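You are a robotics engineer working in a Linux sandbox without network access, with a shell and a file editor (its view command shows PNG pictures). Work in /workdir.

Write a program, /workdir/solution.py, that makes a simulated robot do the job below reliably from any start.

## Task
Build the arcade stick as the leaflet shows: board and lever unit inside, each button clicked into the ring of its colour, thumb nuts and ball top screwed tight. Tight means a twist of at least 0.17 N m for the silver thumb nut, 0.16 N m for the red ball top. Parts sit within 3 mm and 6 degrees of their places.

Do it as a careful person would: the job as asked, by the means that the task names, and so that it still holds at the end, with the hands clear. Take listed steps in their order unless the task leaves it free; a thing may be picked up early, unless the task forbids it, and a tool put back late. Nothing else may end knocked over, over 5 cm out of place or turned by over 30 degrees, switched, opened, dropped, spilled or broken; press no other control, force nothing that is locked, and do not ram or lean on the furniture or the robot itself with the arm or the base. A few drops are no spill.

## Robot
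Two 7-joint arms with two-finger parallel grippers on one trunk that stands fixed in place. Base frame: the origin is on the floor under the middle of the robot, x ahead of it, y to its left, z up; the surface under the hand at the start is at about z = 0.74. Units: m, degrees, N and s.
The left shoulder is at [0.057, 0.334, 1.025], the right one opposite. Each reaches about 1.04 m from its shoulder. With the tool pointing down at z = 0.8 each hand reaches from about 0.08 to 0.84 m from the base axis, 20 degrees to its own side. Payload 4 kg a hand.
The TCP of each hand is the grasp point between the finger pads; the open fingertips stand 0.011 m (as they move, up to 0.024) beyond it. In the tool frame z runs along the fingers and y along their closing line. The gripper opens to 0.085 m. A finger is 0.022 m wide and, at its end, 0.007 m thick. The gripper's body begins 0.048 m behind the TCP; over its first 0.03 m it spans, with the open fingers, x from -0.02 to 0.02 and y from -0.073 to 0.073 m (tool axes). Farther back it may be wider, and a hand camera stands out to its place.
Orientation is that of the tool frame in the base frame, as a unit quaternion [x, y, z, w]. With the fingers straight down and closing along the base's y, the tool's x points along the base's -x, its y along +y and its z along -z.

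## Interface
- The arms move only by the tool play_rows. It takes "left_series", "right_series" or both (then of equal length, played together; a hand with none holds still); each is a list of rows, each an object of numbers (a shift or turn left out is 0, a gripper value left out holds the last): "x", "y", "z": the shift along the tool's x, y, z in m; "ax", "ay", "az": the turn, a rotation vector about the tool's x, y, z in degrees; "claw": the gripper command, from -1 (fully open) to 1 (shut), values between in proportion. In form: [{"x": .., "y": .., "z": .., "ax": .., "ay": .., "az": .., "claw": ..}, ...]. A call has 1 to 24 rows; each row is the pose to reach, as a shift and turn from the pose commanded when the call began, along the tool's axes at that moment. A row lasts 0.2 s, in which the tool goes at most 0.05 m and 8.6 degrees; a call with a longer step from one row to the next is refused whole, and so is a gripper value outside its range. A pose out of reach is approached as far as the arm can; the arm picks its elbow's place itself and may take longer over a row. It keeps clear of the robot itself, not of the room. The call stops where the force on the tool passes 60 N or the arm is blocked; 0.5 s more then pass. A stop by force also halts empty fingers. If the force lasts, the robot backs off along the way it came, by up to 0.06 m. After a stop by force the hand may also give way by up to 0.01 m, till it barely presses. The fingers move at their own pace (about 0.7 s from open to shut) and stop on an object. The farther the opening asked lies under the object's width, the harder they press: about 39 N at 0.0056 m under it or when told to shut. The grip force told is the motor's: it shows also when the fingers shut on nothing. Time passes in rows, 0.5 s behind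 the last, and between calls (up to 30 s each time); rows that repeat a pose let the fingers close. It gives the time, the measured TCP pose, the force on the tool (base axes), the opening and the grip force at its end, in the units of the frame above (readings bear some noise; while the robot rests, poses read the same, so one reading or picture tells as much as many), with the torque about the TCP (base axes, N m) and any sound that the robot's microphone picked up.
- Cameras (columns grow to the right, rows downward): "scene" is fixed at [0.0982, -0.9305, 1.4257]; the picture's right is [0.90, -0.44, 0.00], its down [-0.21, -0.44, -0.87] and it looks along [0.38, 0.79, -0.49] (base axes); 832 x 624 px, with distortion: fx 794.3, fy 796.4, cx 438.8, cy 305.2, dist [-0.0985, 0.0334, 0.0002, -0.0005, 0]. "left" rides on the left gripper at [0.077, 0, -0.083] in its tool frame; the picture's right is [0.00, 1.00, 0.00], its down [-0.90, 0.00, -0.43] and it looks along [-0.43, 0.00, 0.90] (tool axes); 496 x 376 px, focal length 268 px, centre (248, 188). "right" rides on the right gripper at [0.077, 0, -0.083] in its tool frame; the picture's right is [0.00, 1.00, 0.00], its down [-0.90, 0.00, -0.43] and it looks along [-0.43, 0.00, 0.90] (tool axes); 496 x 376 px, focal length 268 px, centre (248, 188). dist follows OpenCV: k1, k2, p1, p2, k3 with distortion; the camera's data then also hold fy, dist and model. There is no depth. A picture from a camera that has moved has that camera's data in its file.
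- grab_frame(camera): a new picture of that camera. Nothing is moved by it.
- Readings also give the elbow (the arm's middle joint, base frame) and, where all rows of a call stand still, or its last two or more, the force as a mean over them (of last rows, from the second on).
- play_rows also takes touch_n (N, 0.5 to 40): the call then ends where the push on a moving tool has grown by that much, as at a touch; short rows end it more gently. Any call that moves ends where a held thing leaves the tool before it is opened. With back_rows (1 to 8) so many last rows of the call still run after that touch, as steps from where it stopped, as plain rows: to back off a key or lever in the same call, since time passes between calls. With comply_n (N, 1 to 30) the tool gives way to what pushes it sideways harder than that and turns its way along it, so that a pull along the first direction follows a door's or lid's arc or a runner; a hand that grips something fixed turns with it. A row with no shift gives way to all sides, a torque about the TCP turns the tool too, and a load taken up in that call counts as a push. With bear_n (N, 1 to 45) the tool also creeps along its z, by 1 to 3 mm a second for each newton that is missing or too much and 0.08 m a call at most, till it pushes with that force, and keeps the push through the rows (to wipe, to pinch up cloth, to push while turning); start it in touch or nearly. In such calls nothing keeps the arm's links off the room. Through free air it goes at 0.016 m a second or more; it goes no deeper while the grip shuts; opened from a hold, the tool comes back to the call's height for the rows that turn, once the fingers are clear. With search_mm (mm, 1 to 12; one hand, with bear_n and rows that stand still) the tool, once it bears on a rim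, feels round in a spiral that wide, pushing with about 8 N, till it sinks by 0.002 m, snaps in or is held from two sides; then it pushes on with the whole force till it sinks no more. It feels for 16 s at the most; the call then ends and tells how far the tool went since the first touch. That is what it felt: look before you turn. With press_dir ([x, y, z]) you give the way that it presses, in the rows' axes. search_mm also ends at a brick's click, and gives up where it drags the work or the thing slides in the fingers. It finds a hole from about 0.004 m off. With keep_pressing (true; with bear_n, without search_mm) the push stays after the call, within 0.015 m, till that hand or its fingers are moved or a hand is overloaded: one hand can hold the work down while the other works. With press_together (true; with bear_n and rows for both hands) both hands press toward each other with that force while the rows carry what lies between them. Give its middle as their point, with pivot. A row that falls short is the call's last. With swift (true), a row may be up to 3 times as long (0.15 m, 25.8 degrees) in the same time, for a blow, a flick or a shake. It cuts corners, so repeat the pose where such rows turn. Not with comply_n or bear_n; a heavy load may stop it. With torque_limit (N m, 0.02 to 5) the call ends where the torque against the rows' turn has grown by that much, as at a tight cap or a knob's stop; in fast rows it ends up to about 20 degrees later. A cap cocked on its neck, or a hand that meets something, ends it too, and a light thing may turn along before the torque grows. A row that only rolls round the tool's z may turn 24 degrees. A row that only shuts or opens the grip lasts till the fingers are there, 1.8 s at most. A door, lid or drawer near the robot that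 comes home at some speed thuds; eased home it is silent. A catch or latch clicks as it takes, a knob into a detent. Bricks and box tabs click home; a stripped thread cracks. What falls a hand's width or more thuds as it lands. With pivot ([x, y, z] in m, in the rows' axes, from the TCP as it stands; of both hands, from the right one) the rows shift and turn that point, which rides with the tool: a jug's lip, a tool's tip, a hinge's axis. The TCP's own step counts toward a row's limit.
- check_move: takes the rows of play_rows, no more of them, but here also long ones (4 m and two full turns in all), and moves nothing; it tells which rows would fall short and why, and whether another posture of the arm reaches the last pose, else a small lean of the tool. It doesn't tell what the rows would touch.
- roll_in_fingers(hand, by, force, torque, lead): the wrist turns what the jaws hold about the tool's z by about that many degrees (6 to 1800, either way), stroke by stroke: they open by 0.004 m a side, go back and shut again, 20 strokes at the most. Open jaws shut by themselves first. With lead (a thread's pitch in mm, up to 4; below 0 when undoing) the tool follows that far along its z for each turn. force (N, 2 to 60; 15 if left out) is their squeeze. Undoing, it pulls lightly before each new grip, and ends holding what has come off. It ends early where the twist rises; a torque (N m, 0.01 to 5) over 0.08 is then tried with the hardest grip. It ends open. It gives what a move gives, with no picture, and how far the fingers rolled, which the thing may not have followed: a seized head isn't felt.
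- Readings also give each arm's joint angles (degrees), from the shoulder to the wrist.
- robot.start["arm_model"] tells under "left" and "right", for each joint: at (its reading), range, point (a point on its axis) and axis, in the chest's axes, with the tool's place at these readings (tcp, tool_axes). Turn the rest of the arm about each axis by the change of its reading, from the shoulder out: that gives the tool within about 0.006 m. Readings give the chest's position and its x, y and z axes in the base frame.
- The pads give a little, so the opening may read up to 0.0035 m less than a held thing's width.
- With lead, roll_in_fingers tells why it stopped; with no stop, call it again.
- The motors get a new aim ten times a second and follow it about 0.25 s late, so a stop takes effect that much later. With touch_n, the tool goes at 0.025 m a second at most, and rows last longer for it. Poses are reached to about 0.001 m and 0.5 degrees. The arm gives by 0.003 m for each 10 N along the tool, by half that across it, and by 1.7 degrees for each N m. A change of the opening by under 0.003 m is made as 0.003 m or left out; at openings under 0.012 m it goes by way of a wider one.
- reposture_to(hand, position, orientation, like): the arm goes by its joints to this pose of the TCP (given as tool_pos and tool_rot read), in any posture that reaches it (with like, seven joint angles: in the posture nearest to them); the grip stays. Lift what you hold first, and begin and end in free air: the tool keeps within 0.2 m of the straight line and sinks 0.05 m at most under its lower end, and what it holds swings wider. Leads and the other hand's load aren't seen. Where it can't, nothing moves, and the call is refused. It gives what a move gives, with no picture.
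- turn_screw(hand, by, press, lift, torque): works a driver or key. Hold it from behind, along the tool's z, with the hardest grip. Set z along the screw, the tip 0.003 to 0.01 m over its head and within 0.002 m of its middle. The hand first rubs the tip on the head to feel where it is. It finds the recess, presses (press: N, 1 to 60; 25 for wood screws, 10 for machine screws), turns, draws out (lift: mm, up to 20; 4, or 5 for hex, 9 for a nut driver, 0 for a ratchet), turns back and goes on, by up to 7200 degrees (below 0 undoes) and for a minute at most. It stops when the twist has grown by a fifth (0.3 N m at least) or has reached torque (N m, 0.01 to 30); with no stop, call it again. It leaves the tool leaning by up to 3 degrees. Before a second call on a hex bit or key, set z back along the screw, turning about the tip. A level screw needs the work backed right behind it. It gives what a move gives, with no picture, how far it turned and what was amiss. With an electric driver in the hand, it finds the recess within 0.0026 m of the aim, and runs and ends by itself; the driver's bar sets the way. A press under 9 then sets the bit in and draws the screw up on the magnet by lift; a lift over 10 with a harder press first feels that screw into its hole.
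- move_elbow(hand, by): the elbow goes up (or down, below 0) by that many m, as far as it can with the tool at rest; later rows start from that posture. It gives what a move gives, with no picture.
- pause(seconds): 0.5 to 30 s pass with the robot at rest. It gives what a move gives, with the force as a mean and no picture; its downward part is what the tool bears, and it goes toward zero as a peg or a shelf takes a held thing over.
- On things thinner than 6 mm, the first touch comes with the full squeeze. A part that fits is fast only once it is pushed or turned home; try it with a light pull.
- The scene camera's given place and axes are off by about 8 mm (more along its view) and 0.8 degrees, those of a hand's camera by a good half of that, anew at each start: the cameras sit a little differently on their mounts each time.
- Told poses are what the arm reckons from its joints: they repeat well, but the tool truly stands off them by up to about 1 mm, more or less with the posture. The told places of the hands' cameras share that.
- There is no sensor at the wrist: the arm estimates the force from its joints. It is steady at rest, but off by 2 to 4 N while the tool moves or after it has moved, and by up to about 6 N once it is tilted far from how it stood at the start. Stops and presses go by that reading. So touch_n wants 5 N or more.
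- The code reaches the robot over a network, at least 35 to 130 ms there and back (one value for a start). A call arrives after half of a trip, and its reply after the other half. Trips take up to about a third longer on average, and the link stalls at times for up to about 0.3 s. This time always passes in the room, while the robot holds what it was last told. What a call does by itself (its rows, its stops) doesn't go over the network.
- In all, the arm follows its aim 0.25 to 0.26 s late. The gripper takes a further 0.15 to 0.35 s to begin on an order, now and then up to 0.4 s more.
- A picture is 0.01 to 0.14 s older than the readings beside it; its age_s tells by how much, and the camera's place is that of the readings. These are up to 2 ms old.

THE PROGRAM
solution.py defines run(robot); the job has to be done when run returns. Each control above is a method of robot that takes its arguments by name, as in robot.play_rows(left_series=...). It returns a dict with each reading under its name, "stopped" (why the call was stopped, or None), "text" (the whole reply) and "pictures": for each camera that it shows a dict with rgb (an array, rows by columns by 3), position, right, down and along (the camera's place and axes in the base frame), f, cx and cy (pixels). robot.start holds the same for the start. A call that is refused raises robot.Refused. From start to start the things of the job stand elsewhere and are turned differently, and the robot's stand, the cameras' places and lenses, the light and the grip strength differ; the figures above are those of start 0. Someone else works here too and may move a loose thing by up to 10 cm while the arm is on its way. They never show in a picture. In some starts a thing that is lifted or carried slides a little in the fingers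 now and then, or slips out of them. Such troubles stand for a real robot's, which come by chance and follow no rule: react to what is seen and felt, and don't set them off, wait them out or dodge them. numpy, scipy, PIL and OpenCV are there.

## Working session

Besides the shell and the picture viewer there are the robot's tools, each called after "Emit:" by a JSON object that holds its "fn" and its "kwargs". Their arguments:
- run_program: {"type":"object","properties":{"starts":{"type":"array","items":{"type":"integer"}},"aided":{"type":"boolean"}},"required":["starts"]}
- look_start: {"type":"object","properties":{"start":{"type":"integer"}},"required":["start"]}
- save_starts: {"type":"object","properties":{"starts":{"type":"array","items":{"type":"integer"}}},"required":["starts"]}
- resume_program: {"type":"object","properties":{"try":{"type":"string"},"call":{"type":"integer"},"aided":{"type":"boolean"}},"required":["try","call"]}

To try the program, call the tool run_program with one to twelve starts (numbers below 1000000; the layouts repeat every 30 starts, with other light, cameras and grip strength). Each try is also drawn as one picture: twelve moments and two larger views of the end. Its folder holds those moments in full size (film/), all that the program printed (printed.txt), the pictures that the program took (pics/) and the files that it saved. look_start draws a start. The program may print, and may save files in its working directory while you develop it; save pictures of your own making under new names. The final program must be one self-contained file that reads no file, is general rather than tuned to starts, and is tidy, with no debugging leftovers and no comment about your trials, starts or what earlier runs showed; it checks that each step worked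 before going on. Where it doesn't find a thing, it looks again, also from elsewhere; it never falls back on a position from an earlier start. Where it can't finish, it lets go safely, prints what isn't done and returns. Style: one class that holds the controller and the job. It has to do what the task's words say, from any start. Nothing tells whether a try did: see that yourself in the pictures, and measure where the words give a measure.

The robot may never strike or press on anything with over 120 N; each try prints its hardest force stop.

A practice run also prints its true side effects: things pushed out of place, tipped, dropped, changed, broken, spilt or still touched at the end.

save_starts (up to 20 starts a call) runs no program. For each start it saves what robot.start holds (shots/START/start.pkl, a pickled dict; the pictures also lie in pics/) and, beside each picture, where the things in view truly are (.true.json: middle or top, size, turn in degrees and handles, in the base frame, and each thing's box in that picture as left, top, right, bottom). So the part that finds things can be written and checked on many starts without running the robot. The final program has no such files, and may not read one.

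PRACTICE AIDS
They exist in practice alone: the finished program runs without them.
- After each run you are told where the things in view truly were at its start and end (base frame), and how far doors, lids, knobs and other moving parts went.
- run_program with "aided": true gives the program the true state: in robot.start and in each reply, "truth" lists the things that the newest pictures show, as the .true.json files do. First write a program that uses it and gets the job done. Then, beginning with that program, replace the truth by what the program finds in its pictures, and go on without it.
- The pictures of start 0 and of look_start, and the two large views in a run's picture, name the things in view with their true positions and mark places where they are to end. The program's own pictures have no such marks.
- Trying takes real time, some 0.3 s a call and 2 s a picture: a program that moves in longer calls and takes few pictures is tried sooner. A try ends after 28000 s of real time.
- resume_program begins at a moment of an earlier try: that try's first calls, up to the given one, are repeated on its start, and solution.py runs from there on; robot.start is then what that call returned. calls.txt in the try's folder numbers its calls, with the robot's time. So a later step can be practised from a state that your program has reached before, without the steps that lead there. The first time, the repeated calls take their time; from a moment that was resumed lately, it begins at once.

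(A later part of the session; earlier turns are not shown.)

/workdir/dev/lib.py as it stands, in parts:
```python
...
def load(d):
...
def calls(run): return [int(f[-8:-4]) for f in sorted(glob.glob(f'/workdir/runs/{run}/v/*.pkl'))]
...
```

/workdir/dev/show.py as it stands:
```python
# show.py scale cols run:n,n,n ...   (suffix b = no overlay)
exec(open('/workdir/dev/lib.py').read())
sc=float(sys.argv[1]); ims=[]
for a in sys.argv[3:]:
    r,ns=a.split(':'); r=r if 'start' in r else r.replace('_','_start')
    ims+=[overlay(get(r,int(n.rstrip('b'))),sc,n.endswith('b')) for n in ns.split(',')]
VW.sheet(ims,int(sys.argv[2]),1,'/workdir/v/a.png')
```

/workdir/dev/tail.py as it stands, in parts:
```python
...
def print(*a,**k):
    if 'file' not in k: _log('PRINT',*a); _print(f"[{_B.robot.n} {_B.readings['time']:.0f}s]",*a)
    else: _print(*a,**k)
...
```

Emit:
{"fn": "run_program", "kwargs": {"starts": [200,202,208,213,224,211,212,215,216,217,218,219]}}

```text
start 200: the program ran to its end; ended at 1256 s after 721 calls; force stops 0; side effects: none; picture: runs/040_start200/film.png
truly, at the start (base frame, m): arcade stick case middle [0.559, 0.182, 0.774], turned -81.0 degrees; encoder board middle [0.427, 0.375, 0.745], turned 39.0 degrees; lever unit middle [0.383, 0.523, 0.78], turned -29.0 degrees; top panel middle [0.576, 0.51, 0.764], turned -82.0 degrees; shaft cover middle [0.762, 0.03, 0.754], turned 46.0 degrees; dust washer middle [0.587, -0.01, 0.754], turned -64.0 degrees; silver thumb nut middle [0.394, 0.144, 0.746], turned 85.0 degrees; silver thumb nut middle [0.707, 0.157, 0.746], turned 118.0 degrees; silver thumb nut middle [0.52, -0.037, 0.746], turned -23.0 degrees; silver thumb nut middle [0.396, 0.283, 0.746], turned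 -132.0 degrees; red arcade button middle [0.497, -0.219, 0.755], turned 60.0 degrees; yellow arcade button middle [0.389, 0.21, 0.755], turned 99.0 degrees; green arcade button middle [0.68, -0.127, 0.755], turned -141.0 degrees; blue arcade button middle [0.406, 0.056, 0.755], turned -124.0 degrees; red arcade button middle [0.477, -0.146, 0.755], turned 5.0 degrees; yellow arcade button middle [0.544, -0.304, 0.755], turned -178.0 degrees
truly, at the end (base frame, m): arcade stick case middle [0.559, 0.181, 0.774], turned -80.0 degrees; top panel middle [0.56, 0.181, 0.794], turned -80.0 degrees; shaft cover middle [0.538, 0.256, 0.806], turned 58.0 degrees; dust washer middle [0.538, 0.256, 0.798], turned -44.0 degrees; silver thumb nut middle [0.657, 0.073, 0.803], turned 101.0 degrees; silver thumb nut middle [0.461, 0.289, 0.803], turned 135.0 degrees; silver thumb nut middle [0.503, 0.047, 0.803], turned -36.0 degrees; silver thumb nut middle [0.615, 0.316, 0.803], turned 154.0 degrees; red arcade button middle [0.526, 0.183, 0.792], turned 78.0 degrees; yellow arcade button middle [0.585, 0.154, 0.792], turned 49.0 degrees; green arcade button middle [0.591, 0.115, 0.792], turned -163.0 degrees; blue arcade button middle [0.594, 0.076, 0.792], turned 16.0 degrees; red arcade button middle [0.564, 0.19, 0.792], turned 34.0 degrees; yellow arcade button middle [0.546, 0.147, 0.792], turned -96.0 degrees; green arcade button middle [0.553, 0.109, 0.792], turned 86.0 degrees; blue arcade button middle [0.556, 0.07, 0.792], turned -83.0 degrees
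[402 746s] Trying again: the yellow button is not where it was.
[717 1248s] The arcade stick is built.

start 202: the program ran to its end; ended at 1168 s after 670 calls; force stops 0; side effects: none; picture: runs/040_start202/film.png
truly, at the start (base frame, m): arcade stick case middle [0.676, 0.165, 0.774], turned -88.0 degrees; encoder board middle [0.658, 0.379, 0.745], turned 14.0 degrees; lever unit middle [0.533, 0.639, 0.78], turned -154.0 degrees; top panel middle [0.723, 0.501, 0.764], turned -92.0 degrees; shaft cover middle [0.48, 0.081, 0.754], turned -117.0 degrees; dust washer middle [0.717, -0.029, 0.754], turned -95.0 degrees; silver thumb nut middle [0.513, 0.388, 0.746], turned 128.0 degrees; silver thumb nut middle [0.416, 0.044, 0.746], turned 124.0 degrees; silver thumb nut middle [0.499, 0.152, 0.746], turned 133.0 degrees; silver thumb nut middle [0.484, 0.219, 0.746], turned 100.0 degrees; red arcade button middle [0.414, -0.24, 0.755], turned -7.0 degrees; yellow arcade button middle [0.557, -0.268, 0.755], turned 143.0 degrees; green arcade button middle [0.51, -0.041, 0.755], turned 39.0 degrees; blue arcade button middle [0.431, -0.138, 0.755], turned -148.0 degrees; red arcade button middle [0.563, -0.116, 0.755], turned 122.0 degrees; yellow arcade button middle [0.573, -0.021, 0.755], turned 1.0 degrees
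truly, at the end (base frame, m): arcade stick case middle [0.637, 0.179, 0.774], turned -88.0 degrees; top panel middle [0.636, 0.18, 0.794], turned -88.0 degrees; shaft cover middle [0.626, 0.257, 0.806], turned -120.0 degrees; dust washer middle [0.625, 0.257, 0.798], turned -74.0 degrees; silver thumb nut middle [0.564, 0.053, 0.803], turned 148.0 degrees; silver thumb nut middle [0.719, 0.059, 0.803], turned -8.0 degrees; silver thumb nut middle [0.554, 0.299, 0.803], turned 89.0 degrees; silver thumb nut middle [0.71, 0.305, 0.803], turned 77.0 degrees; red arcade button middle [0.603, 0.186, 0.792], turned -29.0 degrees; yellow arcade button middle [0.618, 0.148, 0.792], turned -123.0 degrees; green arcade button middle [0.62, 0.109, 0.792], turned 60.0 degrees; blue arcade button middle [0.656, 0.071, 0.792], turned -119.0 degrees; red arcade button middle [0.642, 0.188, 0.792], turned 155.0 degrees; yellow arcade button middle [0.657, 0.15, 0.792], turned 26.0 degrees; green arcade button middle [0.659, 0.111, 0.792], turned -114.0 degrees; blue arcade button middle [0.617, 0.07, 0.792], turned -80.0 degrees
[666 1160s] The arcade stick is built.

start 208: the program ran to its end; ended at 1170 s after 666 calls; force stops 0; side effects: none; picture: runs/040_start208/film.png
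truly, at the start (base frame, m): arcade stick case middle [0.56, 0.223, 0.774], turned -93.0 degrees; encoder board middle [0.409, 0.455, 0.745], turned -89.0 degrees; lever unit middle [0.406, 0.633, 0.78], turned -75.0 degrees; top panel middle [0.584, 0.546, 0.764], turned -82.0 degrees; shaft cover middle [0.393, 0.026, 0.754], turned 57.0 degrees; dust washer middle [0.664, 0.036, 0.754], turned -75.0 degrees; silver thumb nut middle [0.397, 0.219, 0.746], turned -116.0 degrees; silver thumb nut middle [0.406, 0.091, 0.746], turned -119.0 degrees; silver thumb nut middle [0.415, 0.272, 0.746], turned 83.0 degrees; silver thumb nut middle [0.692, 0.257, 0.746], turned -180.0 degrees; red arcade button middle [0.546, -0.068, 0.755], turned 158.0 degrees; yellow arcade button middle [0.521, -0.188, 0.755], turned 149.0 degrees; green arcade button middle [0.463, -0.284, 0.755], turned -89.0 degrees; blue arcade button middle [0.45, -0.113, 0.755], turned -78.0 degrees; red arcade button middle [0.394, -0.101, 0.755], turned 95.0 degrees; yellow arcade button middle [0.389, -0.26, 0.755], turned 39.0 degrees
truly, at the end (base frame, m): arcade stick case middle [0.56, 0.223, 0.774], turned -93.0 degrees; top panel middle [0.559, 0.223, 0.794], turned -93.0 degrees; shaft cover middle [0.556, 0.301, 0.806], turned 66.0 degrees; dust washer middle [0.556, 0.302, 0.798], turned -49.0 degrees; silver thumb nut middle [0.644, 0.341, 0.803], turned -142.0 degrees; silver thumb nut middle [0.475, 0.104, 0.803], turned -133.0 degrees; silver thumb nut middle [0.631, 0.096, 0.803], turned 98.0 degrees; silver thumb nut middle [0.488, 0.35, 0.803], turned 147.0 degrees; red arcade button middle [0.527, 0.233, 0.792], turned -144.0 degrees; yellow arcade button middle [0.538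, 0.193, 0.792], turned -172.0 degrees; green arcade button middle [0.536, 0.154, 0.792], turned -53.0 degrees; blue arcade button middle [0.569, 0.114, 0.792], turned -49.0 degrees; red arcade button middle [0.566, 0.231, 0.792], turned 137.0 degrees; yellow arcade button middle [0.577, 0.191, 0.792], turned 170.0 degrees; green arcade button middle [0.575, 0.152, 0.792], turned 117.0 degrees; blue arcade button middle [0.53, 0.116, 0.792], turned -63.0 degrees
[432 786s] Trying again: the blue button is not where it was.
[662 1162s] The arcade stick is built.

start 213: the program ran to its end; ended at 1257 s after 702 calls; force stops 0; side effects: none; picture: runs/040_start213/film.png
truly, at the start (base frame, m): arcade stick case middle [0.68, 0.147, 0.774], turned -99.0 degrees; encoder board middle [0.645, 0.35, 0.745], turned 5.0 degrees; lever unit middle [0.615, 0.727, 0.78], turned 26.0 degrees; top panel middle [0.694, 0.474, 0.764], turned -111.0 degrees; shaft cover middle [0.435, -0.091, 0.754], turned 98.0 degrees; dust washer middle [0.714, -0.065, 0.754], turned -106.0 degrees; silver thumb nut middle [0.653, -0.077, 0.746], turned -34.0 degrees; silver thumb nut middle [0.549, 0.259, 0.746], turned -17.0 degrees; silver thumb nut middle [0.426, -0.014, 0.746], turned -105.0 degrees; silver thumb nut middle [0.535, 0.084, 0.746], turned -113.0 degrees; red arcade button middle [0.475, -0.155, 0.755], turned -81.0 degrees; yellow arcade button middle [0.795, -0.182, 0.755], turned -117.0 degrees; green arcade button middle [0.486, 0.16, 0.755], turned -168.0 degrees; blue arcade button middle [0.518, -0.27, 0.755], turned -76.0 degrees; red arcade button middle [0.446, 0.092, 0.755], turned 155.0 degrees; yellow arcade button middle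 [0.49, -0.054, 0.755], turned 49.0 degrees
truly, at the end (base frame, m): arcade stick case middle [0.642, 0.163, 0.774], turned -99.0 degrees; top panel middle [0.642, 0.164, 0.794], turned -99.0 degrees; shaft cover middle [0.647, 0.242, 0.806], turned 126.0 degrees; dust washer middle [0.647, 0.242, 0.798], turned -89.0 degrees; silver thumb nut middle [0.585, 0.297, 0.803], turned -43.0 degrees; silver thumb nut middle [0.7, 0.029, 0.803], turned -45.0 degrees; silver thumb nut middle [0.546, 0.054, 0.803], turned -134.0 degrees; silver thumb nut middle [0.739, 0.272, 0.803], turned 111.0 degrees; red arcade button middle [0.61, 0.177, 0.792], turned -50.0 degrees; yellow arcade button middle [0.618, 0.137, 0.792], turned 55.0 degrees; green arcade button middle [0.65, 0.092, 0.792], turned -117.0 degrees; blue arcade button middle [0.64, 0.054, 0.792], turned -17.0 degrees; red arcade button middle [0.649, 0.171, 0.792], turned 176.0 degrees; yellow arcade button middle [0.657, 0.13, 0.792], turned 137.0 degrees; green arcade button middle [0.612, 0.098, 0.792], turned -157.0 degrees; blue arcade button middle [0.602, 0.06, 0.792], turned -45.0 degrees
[158 237s] Trying again: the nut is not where it was.
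[698 1248s] The arcade stick is built.

start 224: the program ran to its end; ended at 1878 s after 1005 calls; force stops 0; side effects: none; picture: runs/040_start224/film.png
truly, at the start (base frame, m): arcade stick case middle [0.629, 0.122, 0.774], turned -93.0 degrees; encoder board middle [0.611, 0.322, 0.745], turned -162.0 degrees; lever unit middle [0.488, 0.565, 0.78], turned -9.0 degrees; top panel middle [0.663, 0.465, 0.764], turned -88.0 degrees; shaft cover middle [0.522, -0.342, 0.754], turned -6.0 degrees; dust washer middle [0.726, -0.08, 0.754], turned -100.0 degrees; silver thumb nut middle [0.461, 0.319, 0.746], turned -61.0 degrees; silver thumb nut middle [0.439, -0.02, 0.746], turned 14.0 degrees; silver thumb nut middle [0.496, 0.384, 0.746], turned -160.0 degrees; silver thumb nut middle [0.48, 0.16, 0.746], turned 165.0 degrees; red arcade button middle [0.428, -0.134, 0.755], turned -100.0 degrees; yellow arcade button middle [0.519, -0.156, 0.755], turned -78.0 degrees; green arcade button middle [0.495, -0.296, 0.755], turned 18.0 degrees; blue arcade button middle [0.614, -0.342, 0.755], turned 45.0 degrees; red arcade button middle [0.454, 0.046, 0.755], turned -25.0 degrees; yellow arcade button middle [0.629, -0.205, 0.755], turned 36.0 degrees
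truly, at the end (base frame, m): arcade stick case middle [0.597, 0.138, 0.774], turned -93.0 degrees; top panel middle [0.596, 0.138, 0.794], turned -93.0 degrees; shaft cover middle [0.593, 0.216, 0.806], turned -29.0 degrees; dust washer middle [0.593, 0.216, 0.798], turned -88.0 degrees; silver thumb nut middle [0.525, 0.264, 0.803], turned 30.0 degrees; silver thumb nut middle [0.512, 0.019, 0.803], turned 96.0 degrees; silver thumb nut middle [0.668, 0.011, 0.803], turned 129.0 degrees; silver thumb nut middle [0.681, 0.256, 0.803], turned 135.0 degrees; red arcade button middle [0.563, 0.148, 0.792], turned -72.0 degrees; yellow arcade button middle [0.614, 0.106, 0.792], turned -22.0 degrees; green arcade button middle [0.612, 0.067, 0.792], turned 96.0 degrees; blue arcade button middle [0.567, 0.031, 0.792], turned -131.0 degrees; red arcade button middle [0.602, 0.146, 0.792], turned -7.0 degrees; yellow arcade button middle [0.575, 0.108, 0.792], turned 127.0 degrees; green arcade button middle [0.573, 0.069, 0.792], turned 112.0 degrees; blue arcade button middle [0.606, 0.029, 0.792], turned 130.0 degrees
[101 161s] Trying again: the panel slipped out of the fingers.
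[177 289s] Trying again: the nut sits askew in the fingers.
[198 322s] Trying again: the nut slipped out of the fingers.
[232 400s] Trying again: the nut had fallen and was set down anew.
[263 463s] Trying again: the nut had fallen and was set down anew.
[763 1410s] Trying again: the blue button slid in the fingers.
[776 1437s] Trying again: the blue button is not where it was.
[794 1476s] Trying again: the blue button is not where it was.
[812 1514s] Trying again: the blue button is not where it was.
[830 1553s] Trying again: the blue button is not where it was.
[848 1592s] Trying again: the blue button is not where it was.
[868 1634s] Trying again: the blue button is not where it was.
[1001 1870s] The arcade stick is built.

start 211: the program ran to its end; ended at 1164 s after 660 calls; force stops 0; side effects: none; picture: runs/040_start211/film.png
truly, at the start (base frame, m): arcade stick case middle [0.573, 0.195, 0.774], turned -87.0 degrees; encoder board middle [0.405, 0.43, 0.745], turned -112.0 degrees; lever unit middle [0.401, 0.614, 0.78], turned -78.0 degrees; top panel middle [0.595, 0.535, 0.764], turned -82.0 degrees; shaft cover middle [0.417, 0.084, 0.754], turned -180.0 degrees; dust washer middle [0.658, -0.011, 0.754], turned -65.0 degrees; silver thumb nut middle [0.357, 0.33, 0.746], turned -93.0 degrees; silver thumb nut middle [0.418, 0.014, 0.746], turned 170.0 degrees; silver thumb nut middle [0.507, -0.001, 0.746], turned -102.0 degrees; silver thumb nut middle [0.549, -0.121, 0.746], turned 105.0 degrees; red arcade button middle [0.49, -0.186, 0.755], turned -172.0 degrees; yellow arcade button middle [0.551, -0.063, 0.755], turned 56.0 degrees; green arcade button middle [0.408, -0.224, 0.755], turned -134.0 degrees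; blue arcade button middle [0.445, -0.06, 0.755], turned -5.0 degrees; red arcade button middle [0.609, -0.303, 0.755], turned 112.0 degrees; yellow arcade button middle [0.59, 0.003, 0.755], turned 99.0 degrees
truly, at the end (base frame, m): arcade stick case middle [0.573, 0.195, 0.774], turned -87.0 degrees; top panel middle [0.573, 0.195, 0.794], turned -87.0 degrees; shaft cover middle [0.56, 0.272, 0.806], turned -179.0 degrees; dust washer middle [0.56, 0.272, 0.798], turned -70.0 degrees; silver thumb nut middle [0.643, 0.322, 0.803], turned -122.0 degrees; silver thumb nut middle [0.658, 0.077, 0.803], turned 154.0 degrees; silver thumb nut middle [0.502, 0.067, 0.803], turned -143.0 degrees; silver thumb nut middle [0.488, 0.313, 0.803], turned -13.0 degrees; red arcade button middle [0.578, 0.203, 0.792], turned -139.0 degrees; yellow arcade button middle [0.556, 0.163, 0.792], turned 75.0 degrees; green arcade button middle [0.597, 0.126, 0.792], turned -164.0 degrees; blue arcade button middle [0.595, 0.087, 0.792], turned -174.0 degrees; red arcade button middle [0.539, 0.201, 0.792], turned 147.0 degrees; yellow arcade button middle [0.595, 0.165, 0.792], turned 132.0 degrees; green arcade button middle [0.558, 0.124, 0.792], turned -65.0 degrees; blue arcade button middle [0.556, 0.085, 0.792], turned -132.0 degrees
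[657 1157s] The arcade stick is built.

start 212: the program ran to its end; ended at 1209 s after 670 calls; force stops 0; side effects: none; picture: runs/040_start212/film.png
truly, at the start (base frame, m): arcade stick case middle [0.607, 0.258, 0.774], turned -84.0 degrees; encoder board middle [0.439, 0.497, 0.745], turned -83.0 degrees; lever unit middle [0.427, 0.663, 0.78], turned -25.0 degrees; top panel middle [0.621, 0.562, 0.764], turned -82.0 degrees; shaft cover middle [0.751, -0.064, 0.754], turned 119.0 degrees; dust washer middle [0.624, 0.068, 0.754], turned -73.0 degrees; silver thumb nut middle [0.408, 0.332, 0.746], turned -36.0 degrees; silver thumb nut middle [0.554, 0.042, 0.746], turned 68.0 degrees; silver thumb nut middle [0.741, 0.305, 0.746], turned -4.0 degrees; silver thumb nut middle [0.473, 0.216, 0.746], turned 138.0 degrees; red arcade button middle [0.595, -0.091, 0.755], turned 68.0 degrees; yellow arcade button middle [0.486, 0.031, 0.755], turned 132.0 degrees; green arcade button middle [0.427, 0.145, 0.755], turned -174.0 degrees; blue arcade button middle [0.605, -0.007, 0.755], turned -5.0 degrees; red arcade button middle [0.805, 0.044, 0.755], turned -61.0 degrees; yellow arcade button middle [0.548, -0.309, 0.755], turned 61.0 degrees
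truly, at the end (base frame, m): arcade stick case middle [0.607, 0.258, 0.774], turned -83.0 degrees; top panel middle [0.607, 0.259, 0.794], turned -83.0 degrees; shaft cover middle [0.59, 0.335, 0.806], turned 148.0 degrees; dust washer middle [0.59, 0.335, 0.798], turned -47.0 degrees; silver thumb nut middle [0.67, 0.389, 0.803], turned -116.0 degrees; silver thumb nut middle [0.543, 0.127, 0.803], turned 23.0 degrees; silver thumb nut middle [0.515, 0.372, 0.803], turned -51.0 degrees; silver thumb nut middle [0.698, 0.145, 0.803], turned 169.0 degrees; red arcade button middle [0.612, 0.267, 0.792], turned 97.0 degrees; yellow arcade button middle [0.63, 0.23, 0.792], turned 160.0 degrees; green arcade button middle [0.635, 0.191, 0.792], turned -157.0 degrees; blue arcade button middle [0.597, 0.148, 0.792], turned -178.0 degrees; red arcade button middle [0.573, 0.263, 0.792], turned -45.0 degrees; yellow arcade button middle [0.592, 0.226, 0.792], turned 150.0 degrees; green arcade button middle [0.596, 0.187, 0.792], turned 111.0 degrees; blue arcade button middle [0.635, 0.152, 0.792], turned 54.0 degrees
[92 140s] Trying again: the nut is not where it was.
[667 1204s] The arcade stick is built.

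start 215: the program ran to its end; ended at 108 s after 65 calls; force stops 0; side effects: none; picture: runs/040_start215/film.png
truly, at the start (base frame, m): arcade stick case middle [0.696, 0.186, 0.774], turned -95.0 degrees; encoder board middle [0.55, 0.423, 0.745], turned 86.0 degrees; lever unit middle [0.514, 0.548, 0.78], turned 174.0 degrees; top panel middle [0.713, 0.529, 0.764], turned -91.0 degrees; shaft cover middle [0.87, -0.095, 0.754], turned -147.0 degrees; dust washer middle [0.804, -0.024, 0.754], turned -117.0 degrees; silver thumb nut middle [0.554, 0.208, 0.746], turned 20.0 degrees; silver thumb nut middle [0.554, 0.259, 0.746], turned -83.0 degrees; silver thumb nut middle [0.527, 0.319, 0.746], turned -113.0 degrees; silver thumb nut middle [0.475, 0.276, 0.746], turned -148.0 degrees; red arcade button middle [0.466, -0.136, 0.755], turned -94.0 degrees; yellow arcade button middle [0.505, -0.029, 0.755], turned -93.0 degrees; green arcade button middle [0.492, -0.262, 0.755], turned 57.0 degrees; blue arcade button middle [0.697, -0.153, 0.755], turned 2.0 degrees; red arcade button middle [0.707, -0.039, 0.755], turned -162.0 degrees; yellow arcade button middle [0.531, -0.118, 0.755], turned 151.0 degrees
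truly, at the end (base frame, m): arcade stick case middle [0.696, 0.186, 0.774], turned -95.0 degrees; encoder board middle [0.55, 0.423, 0.745], turned 86.0 degrees; lever unit middle [0.514, 0.548, 0.78], turned 174.0 degrees; top panel middle [0.713, 0.529, 0.764], turned -91.0 degrees; shaft cover middle [0.87, -0.095, 0.754], turned -147.0 degrees; dust washer middle [0.804, -0.024, 0.754], turned -117.0 degrees; silver thumb nut middle [0.554, 0.208, 0.746], turned 20.0 degrees; silver thumb nut middle [0.554, 0.259, 0.746], turned -83.0 degrees; silver thumb nut middle [0.527, 0.319, 0.746], turned -113.0 degrees; silver thumb nut middle [0.475, 0.276, 0.746], turned -148.0 degrees; red arcade button middle [0.466, -0.136, 0.755], turned -94.0 degrees; yellow arcade button middle [0.505, -0.029, 0.755], turned -93.0 degrees; green arcade button middle [0.492, -0.262, 0.755], turned 57.0 degrees; blue arcade button middle [0.697, -0.153, 0.755], turned 2.0 degrees; red arcade button middle [0.707, -0.039, 0.755], turned -162.0 degrees; yellow arcade button middle [0.531, -0.118, 0.755], turned 151.0 degrees
[63 103s] Stopped: no panel is to be seen. Not done: board, lever, panel, nut, nut, nut, nut, white button, white button, red button, yellow button, green button, blue button, red button, yellow button, green button, blue button, cover, washer, ball.

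start 216: the program ran to its end; ended at 1132 s after 640 calls; force stops 0; side effects: none; picture: runs/040_start216/film.png
truly, at the start (base frame, m): arcade stick case middle [0.634, 0.272, 0.774], turned -91.0 degrees; encoder board middle [0.449, 0.596, 0.745], turned -36.0 degrees; lever unit middle [0.454, 0.726, 0.78], turned 154.0 degrees; top panel middle [0.637, 0.611, 0.764], turned -92.0 degrees; shaft cover middle [0.502, 0.066, 0.754], turned 134.0 degrees; dust washer middle [0.712, 0.071, 0.754], turned -68.0 degrees; silver thumb nut middle [0.423, 0.202, 0.746], turned -8.0 degrees; silver thumb nut middle [0.417, 0.297, 0.746], turned -46.0 degrees; silver thumb nut middle [0.447, 0.13, 0.746], turned -26.0 degrees; silver thumb nut middle [0.475, 0.4, 0.746], turned 177.0 degrees; red arcade button middle [0.474, 0.331, 0.755], turned -28.0 degrees; yellow arcade button middle [0.7, -0.009, 0.755], turned -59.0 degrees; green arcade button middle [0.571, -0.185, 0.755], turned -92.0 degrees; blue arcade button middle [0.522, -0.132, 0.755], turned 17.0 degrees; red arcade button middle [0.56, 0.042, 0.755], turned 82.0 degrees; yellow arcade button middle [0.822, -0.08, 0.755], turned -54.0 degrees
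truly, at the end (base frame, m): arcade stick case middle [0.634, 0.272, 0.774], turned -91.0 degrees; top panel middle [0.634, 0.272, 0.794], turned -91.0 degrees; shaft cover middle [0.627, 0.35, 0.806], turned 124.0 degrees; dust washer middle [0.627, 0.35, 0.798], turned -52.0 degrees; silver thumb nut middle [0.71, 0.148, 0.803], turned 52.0 degrees; silver thumb nut middle [0.714, 0.394, 0.803], turned -85.0 degrees; silver thumb nut middle [0.558, 0.397, 0.803], turned -173.0 degrees; silver thumb nut middle [0.554, 0.151, 0.803], turned 102.0 degrees; red arcade button middle [0.64, 0.28, 0.792], turned -29.0 degrees; yellow arcade button middle [0.654, 0.241, 0.792], turned -77.0 degrees; green arcade button middle [0.614, 0.203, 0.792], turned -3.0 degrees; blue arcade button middle [0.609, 0.164, 0.792], turned 39.0 degrees; red arcade button middle [0.601, 0.281, 0.792], turned 74.0 degrees; yellow arcade button middle [0.615, 0.242, 0.792], turned 48.0 degrees; green arcade button middle [0.653, 0.202, 0.792], turned -70.0 degrees; blue arcade button middle [0.648, 0.163, 0.792], turned -64.0 degrees
[636 1123s] The arcade stick is built.

start 217: the program ran to its end; ended at 1332 s after 653 calls; force stops 0; side effects: none; picture: runs/040_start217/film.png
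truly, at the start (base frame, m): arcade stick case middle [0.624, 0.165, 0.774], turned -89.0 degrees; encoder board middle [0.461, 0.429, 0.745], turned -53.0 degrees; lever unit middle [0.48, 0.546, 0.78], turned 80.0 degrees; top panel middle [0.653, 0.557, 0.764], turned -94.0 degrees; shaft cover middle [0.487, -0.247, 0.754], turned 71.0 degrees; dust washer middle [0.628, -0.027, 0.754], turned -68.0 degrees; silver thumb nut middle [0.46, 0.283, 0.746], turned -145.0 degrees; silver thumb nut middle [0.442, 0.043, 0.746], turned 19.0 degrees; silver thumb nut middle [0.768, 0.134, 0.746], turned 106.0 degrees; silver thumb nut middle [0.774, 0.004, 0.746], turned -103.0 degrees; red arcade button middle [0.718, -0.029, 0.755], turned -92.0 degrees; yellow arcade button middle [0.474, 0.1, 0.755], turned -136.0 degrees; green arcade button middle [0.601, -0.198, 0.755], turned -145.0 degrees; blue arcade button middle [0.498, -0.119, 0.755], turned -90.0 degrees; red arcade button middle [0.509, -0.022, 0.755], turned 30.0 degrees; yellow arcade button middle [0.758, 0.215, 0.755], turned 109.0 degrees
truly, at the end (base frame, m): arcade stick case middle [0.608, 0.172, 0.774], turned -89.0 degrees; encoder board middle [0.624, 0.124, 0.76], turned -89.0 degrees; lever unit middle [0.599, 0.25, 0.79], turned -89.0 degrees; top panel middle [0.607, 0.173, 0.794], turned -89.0 degrees; shaft cover middle [0.487, -0.247, 0.754], turned 71.0 degrees; dust washer middle [0.628, -0.027, 0.754], turned -68.0 degrees; silver thumb nut middle [0.684, 0.296, 0.803], turned 130.0 degrees; silver thumb nut middle [0.688, 0.05, 0.803], turned 95.0 degrees; silver thumb nut middle [0.532, 0.047, 0.803], turned 74.0 degrees; silver thumb nut middle [0.528, 0.293, 0.803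], turned -142.0 degrees; red arcade button middle [0.718, -0.029, 0.755], turned -92.0 degrees; yellow arcade button middle [0.474, 0.1, 0.755], turned -136.0 degrees; green arcade button middle [0.601, -0.198, 0.755], turned -145.0 degrees; blue arcade button middle [0.498, -0.119, 0.755], turned -90.0 degrees; red arcade button middle [0.509, -0.022, 0.755], turned 30.0 degrees; yellow arcade button middle [0.758, 0.215, 0.755], turned 109.0 degrees
[381 745s] Trying again: the white button is not where it was.
[406 798s] Trying again: the white button is not where it was.
[475 945s] Trying again: the white button is not where it was.
[492 980s] Trying again: the white button is not where it was.
[524 1049s] Trying again: the white button is not where it was.
[549 1104s] Trying again: the white button is not where it was.
[574 1158s] Trying again: the white button is not where it was.
[592 1197s] Trying again: the white button is not where it was.
[617 1252s] Trying again: the white button is not where it was.
[649 1322s] Trying again: the white button is not where it was.
[649 1322s] Stopped: the trouble does not pass. Not done: white button, red button, yellow button, green button, blue button, red button, yellow button, green button, blue button, cover, washer, ball.

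start 218: the program ran to its end; ended at 1299 s after 701 calls; force stops 0; side effects: none; picture: runs/040_start218/film.png
truly, at the start (base frame, m): arcade stick case middle [0.649, 0.235, 0.774], turned -89.0 degrees; encoder board middle [0.461, 0.467, 0.745], turned 74.0 degrees; lever unit middle [0.472, 0.589, 0.78], turned 2.0 degrees; top panel middle [0.659, 0.563, 0.764], turned -94.0 degrees; shaft cover middle [0.719, -0.017, 0.754], turned -93.0 degrees; dust washer middle [0.576, 0.041, 0.754], turned -97.0 degrees; silver thumb nut middle [0.488, 0.257, 0.746], turned 121.0 degrees; silver thumb nut middle [0.489, 0.317, 0.746], turned 8.0 degrees; silver thumb nut middle [0.496, 0.054, 0.746], turned 178.0 degrees; silver thumb nut middle [0.521, -0.138, 0.746], turned -133.0 degrees; red arcade button middle [0.433, 0.296, 0.755], turned 158.0 degrees; yellow arcade button middle [0.746, -0.163, 0.755], turned 170.0 degrees; green arcade button middle [0.558, -0.078, 0.755], turned 168.0 degrees; blue arcade button middle [0.462, -0.087, 0.755], turned 106.0 degrees; red arcade button middle [0.446, 0.04, 0.755], turned -173.0 degrees; yellow arcade button middle [0.516, -0.285, 0.755], turned 61.0 degrees
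truly, at the end (base frame, m): arcade stick case middle [0.636, 0.239, 0.774], turned -90.0 degrees; top panel middle [0.635, 0.239, 0.794], turned -90.0 degrees; shaft cover middle [0.627, 0.317, 0.806], turned -63.0 degrees; dust washer middle [0.627, 0.317, 0.798], turned -117.0 degrees; silver thumb nut middle [0.715, 0.116, 0.803], turned -84.0 degrees; silver thumb nut middle [0.713, 0.362, 0.803], turned -82.0 degrees; silver thumb nut middle [0.559, 0.115, 0.803], turned 148.0 degrees; silver thumb nut middle [0.557, 0.361, 0.803], turned 150.0 degrees; red arcade button middle [0.641, 0.247, 0.792], turned 156.0 degrees; yellow arcade button middle [0.616, 0.208, 0.792], turned -79.0 degrees; green arcade button middle [0.616, 0.169, 0.792], turned -173.0 degrees; blue arcade button middle [0.652, 0.13, 0.792], turned 135.0 degrees; red arcade button middle [0.602, 0.247, 0.792], turned 138.0 degrees; yellow arcade button middle [0.655, 0.209, 0.792], turned 142.0 degrees; green arcade button middle [0.655, 0.17, 0.792], turned -53.0 degrees; blue arcade button middle [0.613, 0.13, 0.792], turned -61.0 degrees
[56 98s] Trying again: the lever slipped out of the fingers.
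[486 929s] Trying again: the red button is not where it was.
[697 1291s] The arcade stick is built.

start 219: the program ran to its end; ended at 1022 s after 486 calls; force stops 0; side effects: none; picture: runs/040_start219/film.png
truly, at the start (base frame, m): arcade stick case middle [0.556, 0.266, 0.774], turned -82.0 degrees; encoder board middle [0.388, 0.489, 0.745], turned -78.0 degrees; lever unit middle [0.384, 0.63, 0.78], turned -10.0 degrees; top panel middle [0.538, 0.61, 0.764], turned -84.0 degrees; shaft cover middle [0.554, -0.229, 0.754], turned 160.0 degrees; dust washer middle [0.735, 0.096, 0.754], turned -79.0 degrees; silver thumb nut middle [0.319, 0.509, 0.746], turned -3.0 degrees; silver thumb nut middle [0.396, 0.331, 0.746], turned -177.0 degrees; silver thumb nut middle [0.417, 0.083, 0.746], turned 129.0 degrees; silver thumb nut middle [0.393, 0.188, 0.746], turned -90.0 degrees; red arcade button middle [0.476, 0.028, 0.755], turned -19.0 degrees; yellow arcade button middle [0.533, -0.061, 0.755], turned 50.0 degrees; green arcade button middle [0.362, 0.047, 0.755], turned -123.0 degrees; blue arcade button middle [0.398, -0.076, 0.755], turned -112.0 degrees; red arcade button middle [0.54, -0.15, 0.755], turned 125.0 degrees; yellow arcade button middle [0.655, 0.035, 0.755], turned 13.0 degrees
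truly, at the end (base frame, m): arcade stick case middle [0.556, 0.266, 0.774], turned -83.0 degrees; encoder board middle [0.576, 0.22, 0.76], turned -83.0 degrees; lever unit middle [0.539, 0.342, 0.79], turned -83.0 degrees; top panel middle [0.556, 0.266, 0.794], turned -83.0 degrees; shaft cover middle [0.554, -0.229, 0.754], turned 160.0 degrees; dust washer middle [0.735, 0.096, 0.754], turned -79.0 degrees; silver thumb nut middle [0.618, 0.398, 0.803], turned -83.0 degrees; silver thumb nut middle [0.649, 0.154, 0.803], turned -137.0 degrees; silver thumb nut middle [0.463, 0.378, 0.803], turned 40.0 degrees; silver thumb nut middle [0.495, 0.134, 0.803], turned -125.0 degrees; red arcade button middle [0.476, 0.028, 0.755], turned -19.0 degrees; yellow arcade button middle [0.533, -0.061, 0.755], turned 50.0 degrees; green arcade button middle [0.362, 0.047, 0.755], turned -123.0 degrees; blue arcade button middle [0.398, -0.076, 0.755], turned -112.0 degrees; red arcade button middle [0.54, -0.15, 0.755], turned 125.0 degrees; yellow arcade button middle [0.655, 0.035, 0.755], turned 13.0 degrees
[320 657s] Trying again: the white button is not where it was.
[338 696s] Trying again: the white button is not where it was.
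[356 735s] Trying again: the white button is not where it was.
[374 775s] Trying again: the white button is not where it was.
[392 813s] Trying again: the white button is not where it was.
[410 852s] Trying again: the white button is not where it was.
[428 892s] Trying again: the white button is not where it was.
[446 932s] Trying again: the white button is not where it was.
[464 972s] Trying again: the white button is not where it was.
[482 1012s] Trying again: the white button is not where it was.
[482 1012s] Stopped: the trouble does not pass. Not done: white button, white button, red button, yellow button, green button, blue button, red button, yellow button, green button, blue button, cover, washer, ball.
```

```bash
cd /workdir && W=220 ./lg 040_215 0 70 'FIT|PRINT'; W=170 ./lg 040_219 316 340 'FIT|PRINT|take/'; W=170 ./lg 040_217 376 500 'FIT|PRINT|take/travel [0-9]'; python dev/show.py 1 3 040_215:20,22,24 040_219:320,338 040_217:381
```

```text
7 12s FIT get_bearings/calibrate/mount_from_pads d [0. 0. 0.] at [619.7 19.6 969.5] yaw -90.00 n 60 sup 0.72 mount [2.3 -1.15 3.41] [0. 0. 0.]
18 25s FIT get_bearings/calibrate/mount_from_pads d [0. 0. 0.] at [490.2 719.6 969.5] yaw 120.00 n 60 sup 0.65 mount [-1.64 0.63 5.83] [0. 0. 0.]
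24 42s FIT get_bearings/calibrate_on_panel d [3.21 -0.71 0.] r [0. 0. -1.2] at [713.21 529.29 762.] yaw -91.20 n 4815 sup 0.65 mount [-0.06 0.79 -2.7] [0.17 -0.08 -0.23]
42 73s FIT get_bearings/calibrate_on_panel d [1.22 1.05 0.] r [0. 0. -1.2] at [713.22 529.05 762.] yaw -91.20 n 4504 sup 0.69 mount [-0.75 0.21 -2.43] [-0.02 0.01 -0.2]
63 103s PRINT Stopped: no panel is to be seen. Not done: board, lever, panel, nut, nut, nut, nut, white button, white button, red button, yellow button, green button, blue button, red button, yellow button, green button,
318 653s l take/travel/rise/move 1 [462.7 377.3 879.2] y-76 l0 e [0.4 -0.1 -0.5] F [0.7 -2.4 0.6] Tz -0.03 w84.9 g0 J-49
319 657s l take/travel 15 [471.1 -85.4 878.6] y-129 l0 e [4.4 -0.3 -1.1] F [0.2 -0.8 -1.6] Tz 0.01 w40.8 g0 J-65
320 657s PRINT Trying again: the white button is not where it was.
335 691s FIT take_stock/note_fallen/settled d [-0.06 -0.24 0.] r [0. 0. 0.02] at [465.5 -82.41 740.] yaw 2.48 n 228 sup 0.74
336 694s l take/travel/rise/move 1 [466.7 -82.8 880.1] y-125 l0 e [0.4 -0.3 0.4] F [-0.9 -1.4 1.4] Tz 0.03 w85.2 g0 J-67
337 696s l take/travel 3 [466.5 -83.3 880.] y-130 l0 e [1.2 -0.3 0.3] F [0.3 -1.1 1.5] Tz -0.05 w41.1 g0 J-63
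338 696s PRINT Trying again: the white button is not where it was.
380 745s l take/travel 9 [572.4 -48.1 880.6] y-160 l0 e [-0.3 -0. 0.9] F [-0.4 0.2 0.3] Tz -0.2 w40.7 g0 J-34
381 745s PRINT Trying again: the white button is not where it was.
405 798s l take/travel 8 [572.5 -47.6 879.3] y-120 l0 e [0.1 -0.5 -0.4] F [1.5 2.5 0.7] Tz -0.25 w41.0 g0 J-70
406 798s PRINT Trying again: the white button is not where it was.
470 930s FIT find/take_stock/note_fallen/settled d [-0.62 -0.06 0.] r [0. 0. -0.03] at [572.18 -47.47 740.] yaw -1.05 n 228 sup 0.83
473 944s l take/travel 21 [571.7 -47.4 970.2] y40 l0 e [-1. 0.8 1.2] F [0.4 0.4 0.4] Tz 0.01 w40.7 g0 J105
474 945s l take/travel 4 [570.6 -47. 880.4] y40 l0 e [-2.1 1.2 0.7] F [2.4 0.3 0.9] Tz -0.14 w40.7 g0 J106
475 945s PRINT Trying again: the white button is not where it was.
491 980s l take/travel 3 [572. -47.2 879.1] y-120 l0 e [-0.5 0. -0.6] F [2.2 0. 0.5] Tz -0.27 w41.0 g0 J-77
492 980s PRINT Trying again: the white button is not where it was.
```

View /workdir/v/a.png

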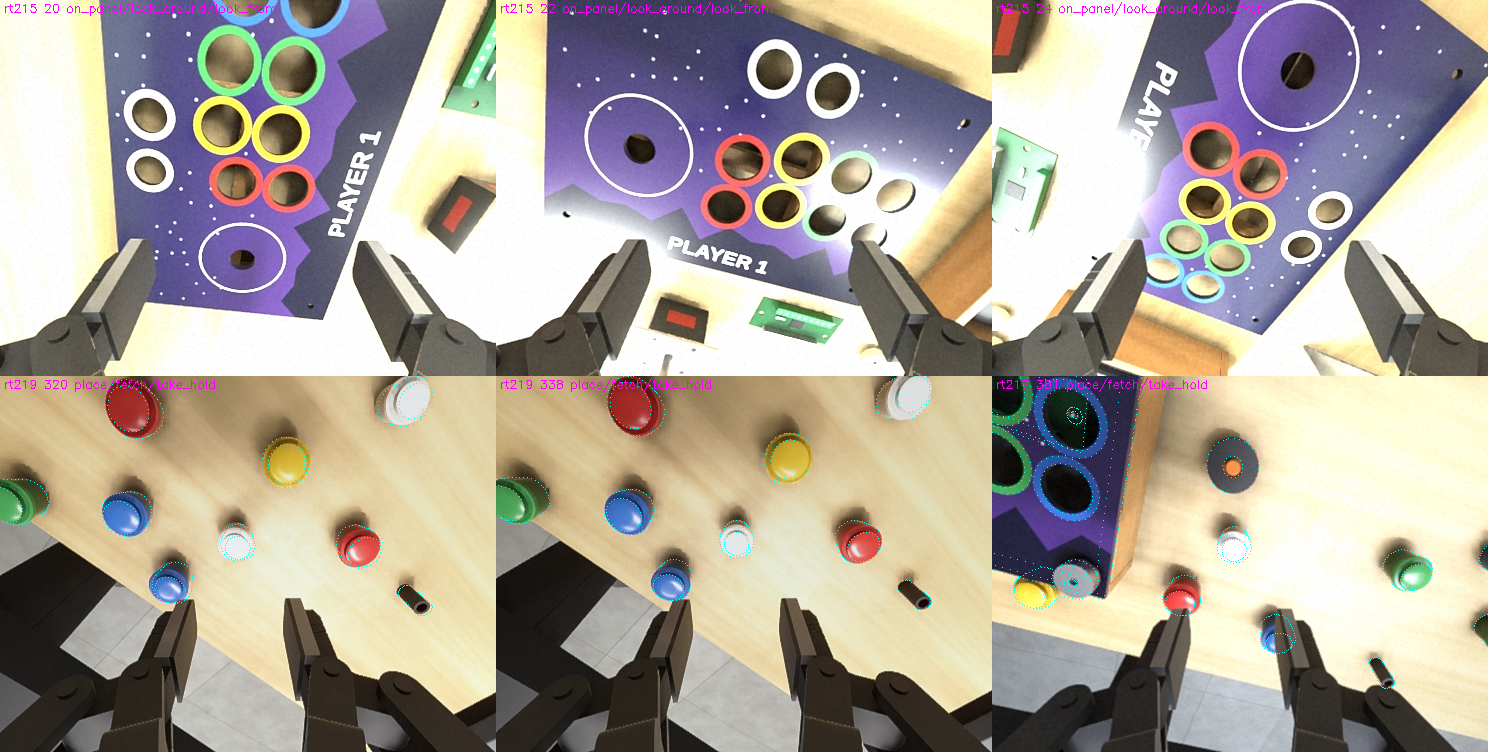

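```bash
cd /workdir && python dev/show.py 0.75 4 040_215:3b,5b,7b,10b,12b,14b,16b,18b,28b,30b,34b,36b; cat > dev/t34.py <<'EOF'
exec(open('/workdir/dev/lib.py').read())
import os
R={}
for d in sorted(glob.glob('/workdir/runs/0[234]*_start*/v')):
    run=d.split('/')[-2]; s=int(run[9:]); cs=calls(run)
    if s in R or len(cs)<8 or cs[0]>8: continue
    def sat(ns): return np.mean([ (cv2.imdecode(pickle.load(open(f'{d}/{n:04d}.pkl','rb'))['png'],1)[:250,:,1]>=250).mean() for n in ns])
    R[s]=(round(sat(cs[3:8]),2),round(sat(cs[:3]),2))
print(len(R)); print(sorted(((float(v[0]),float(v[1]),k) for k,v in R.items()),reverse=True)[:14]); print(sorted(((float(v[1]),k) for k,v in R.items()),reverse=True)[:8])
EOF
python dev/t34.py
```

```text
82
[(0.64, 0.0, 215), (0.07, 0.0, 217), (0.03, 0.01, 59), (0.03, 0.0, 167), (0.03, 0.0, 122), (0.03, 0.0, 34), (0.02, 0.01, 58), (0.02, 0.0, 208), (0.02, 0.0, 132), (0.02, 0.0, 129), (0.02, 0.0, 120), (0.02, 0.0, 41), (0.02, 0.0, 38), (0.01, 0.0, 218)]
[(0.04, 31), (0.01, 59), (0.01, 58), (0.01, 50), (0.01, 35), (0.0, 224), (0.0, 219), (0.0, 218)]
```

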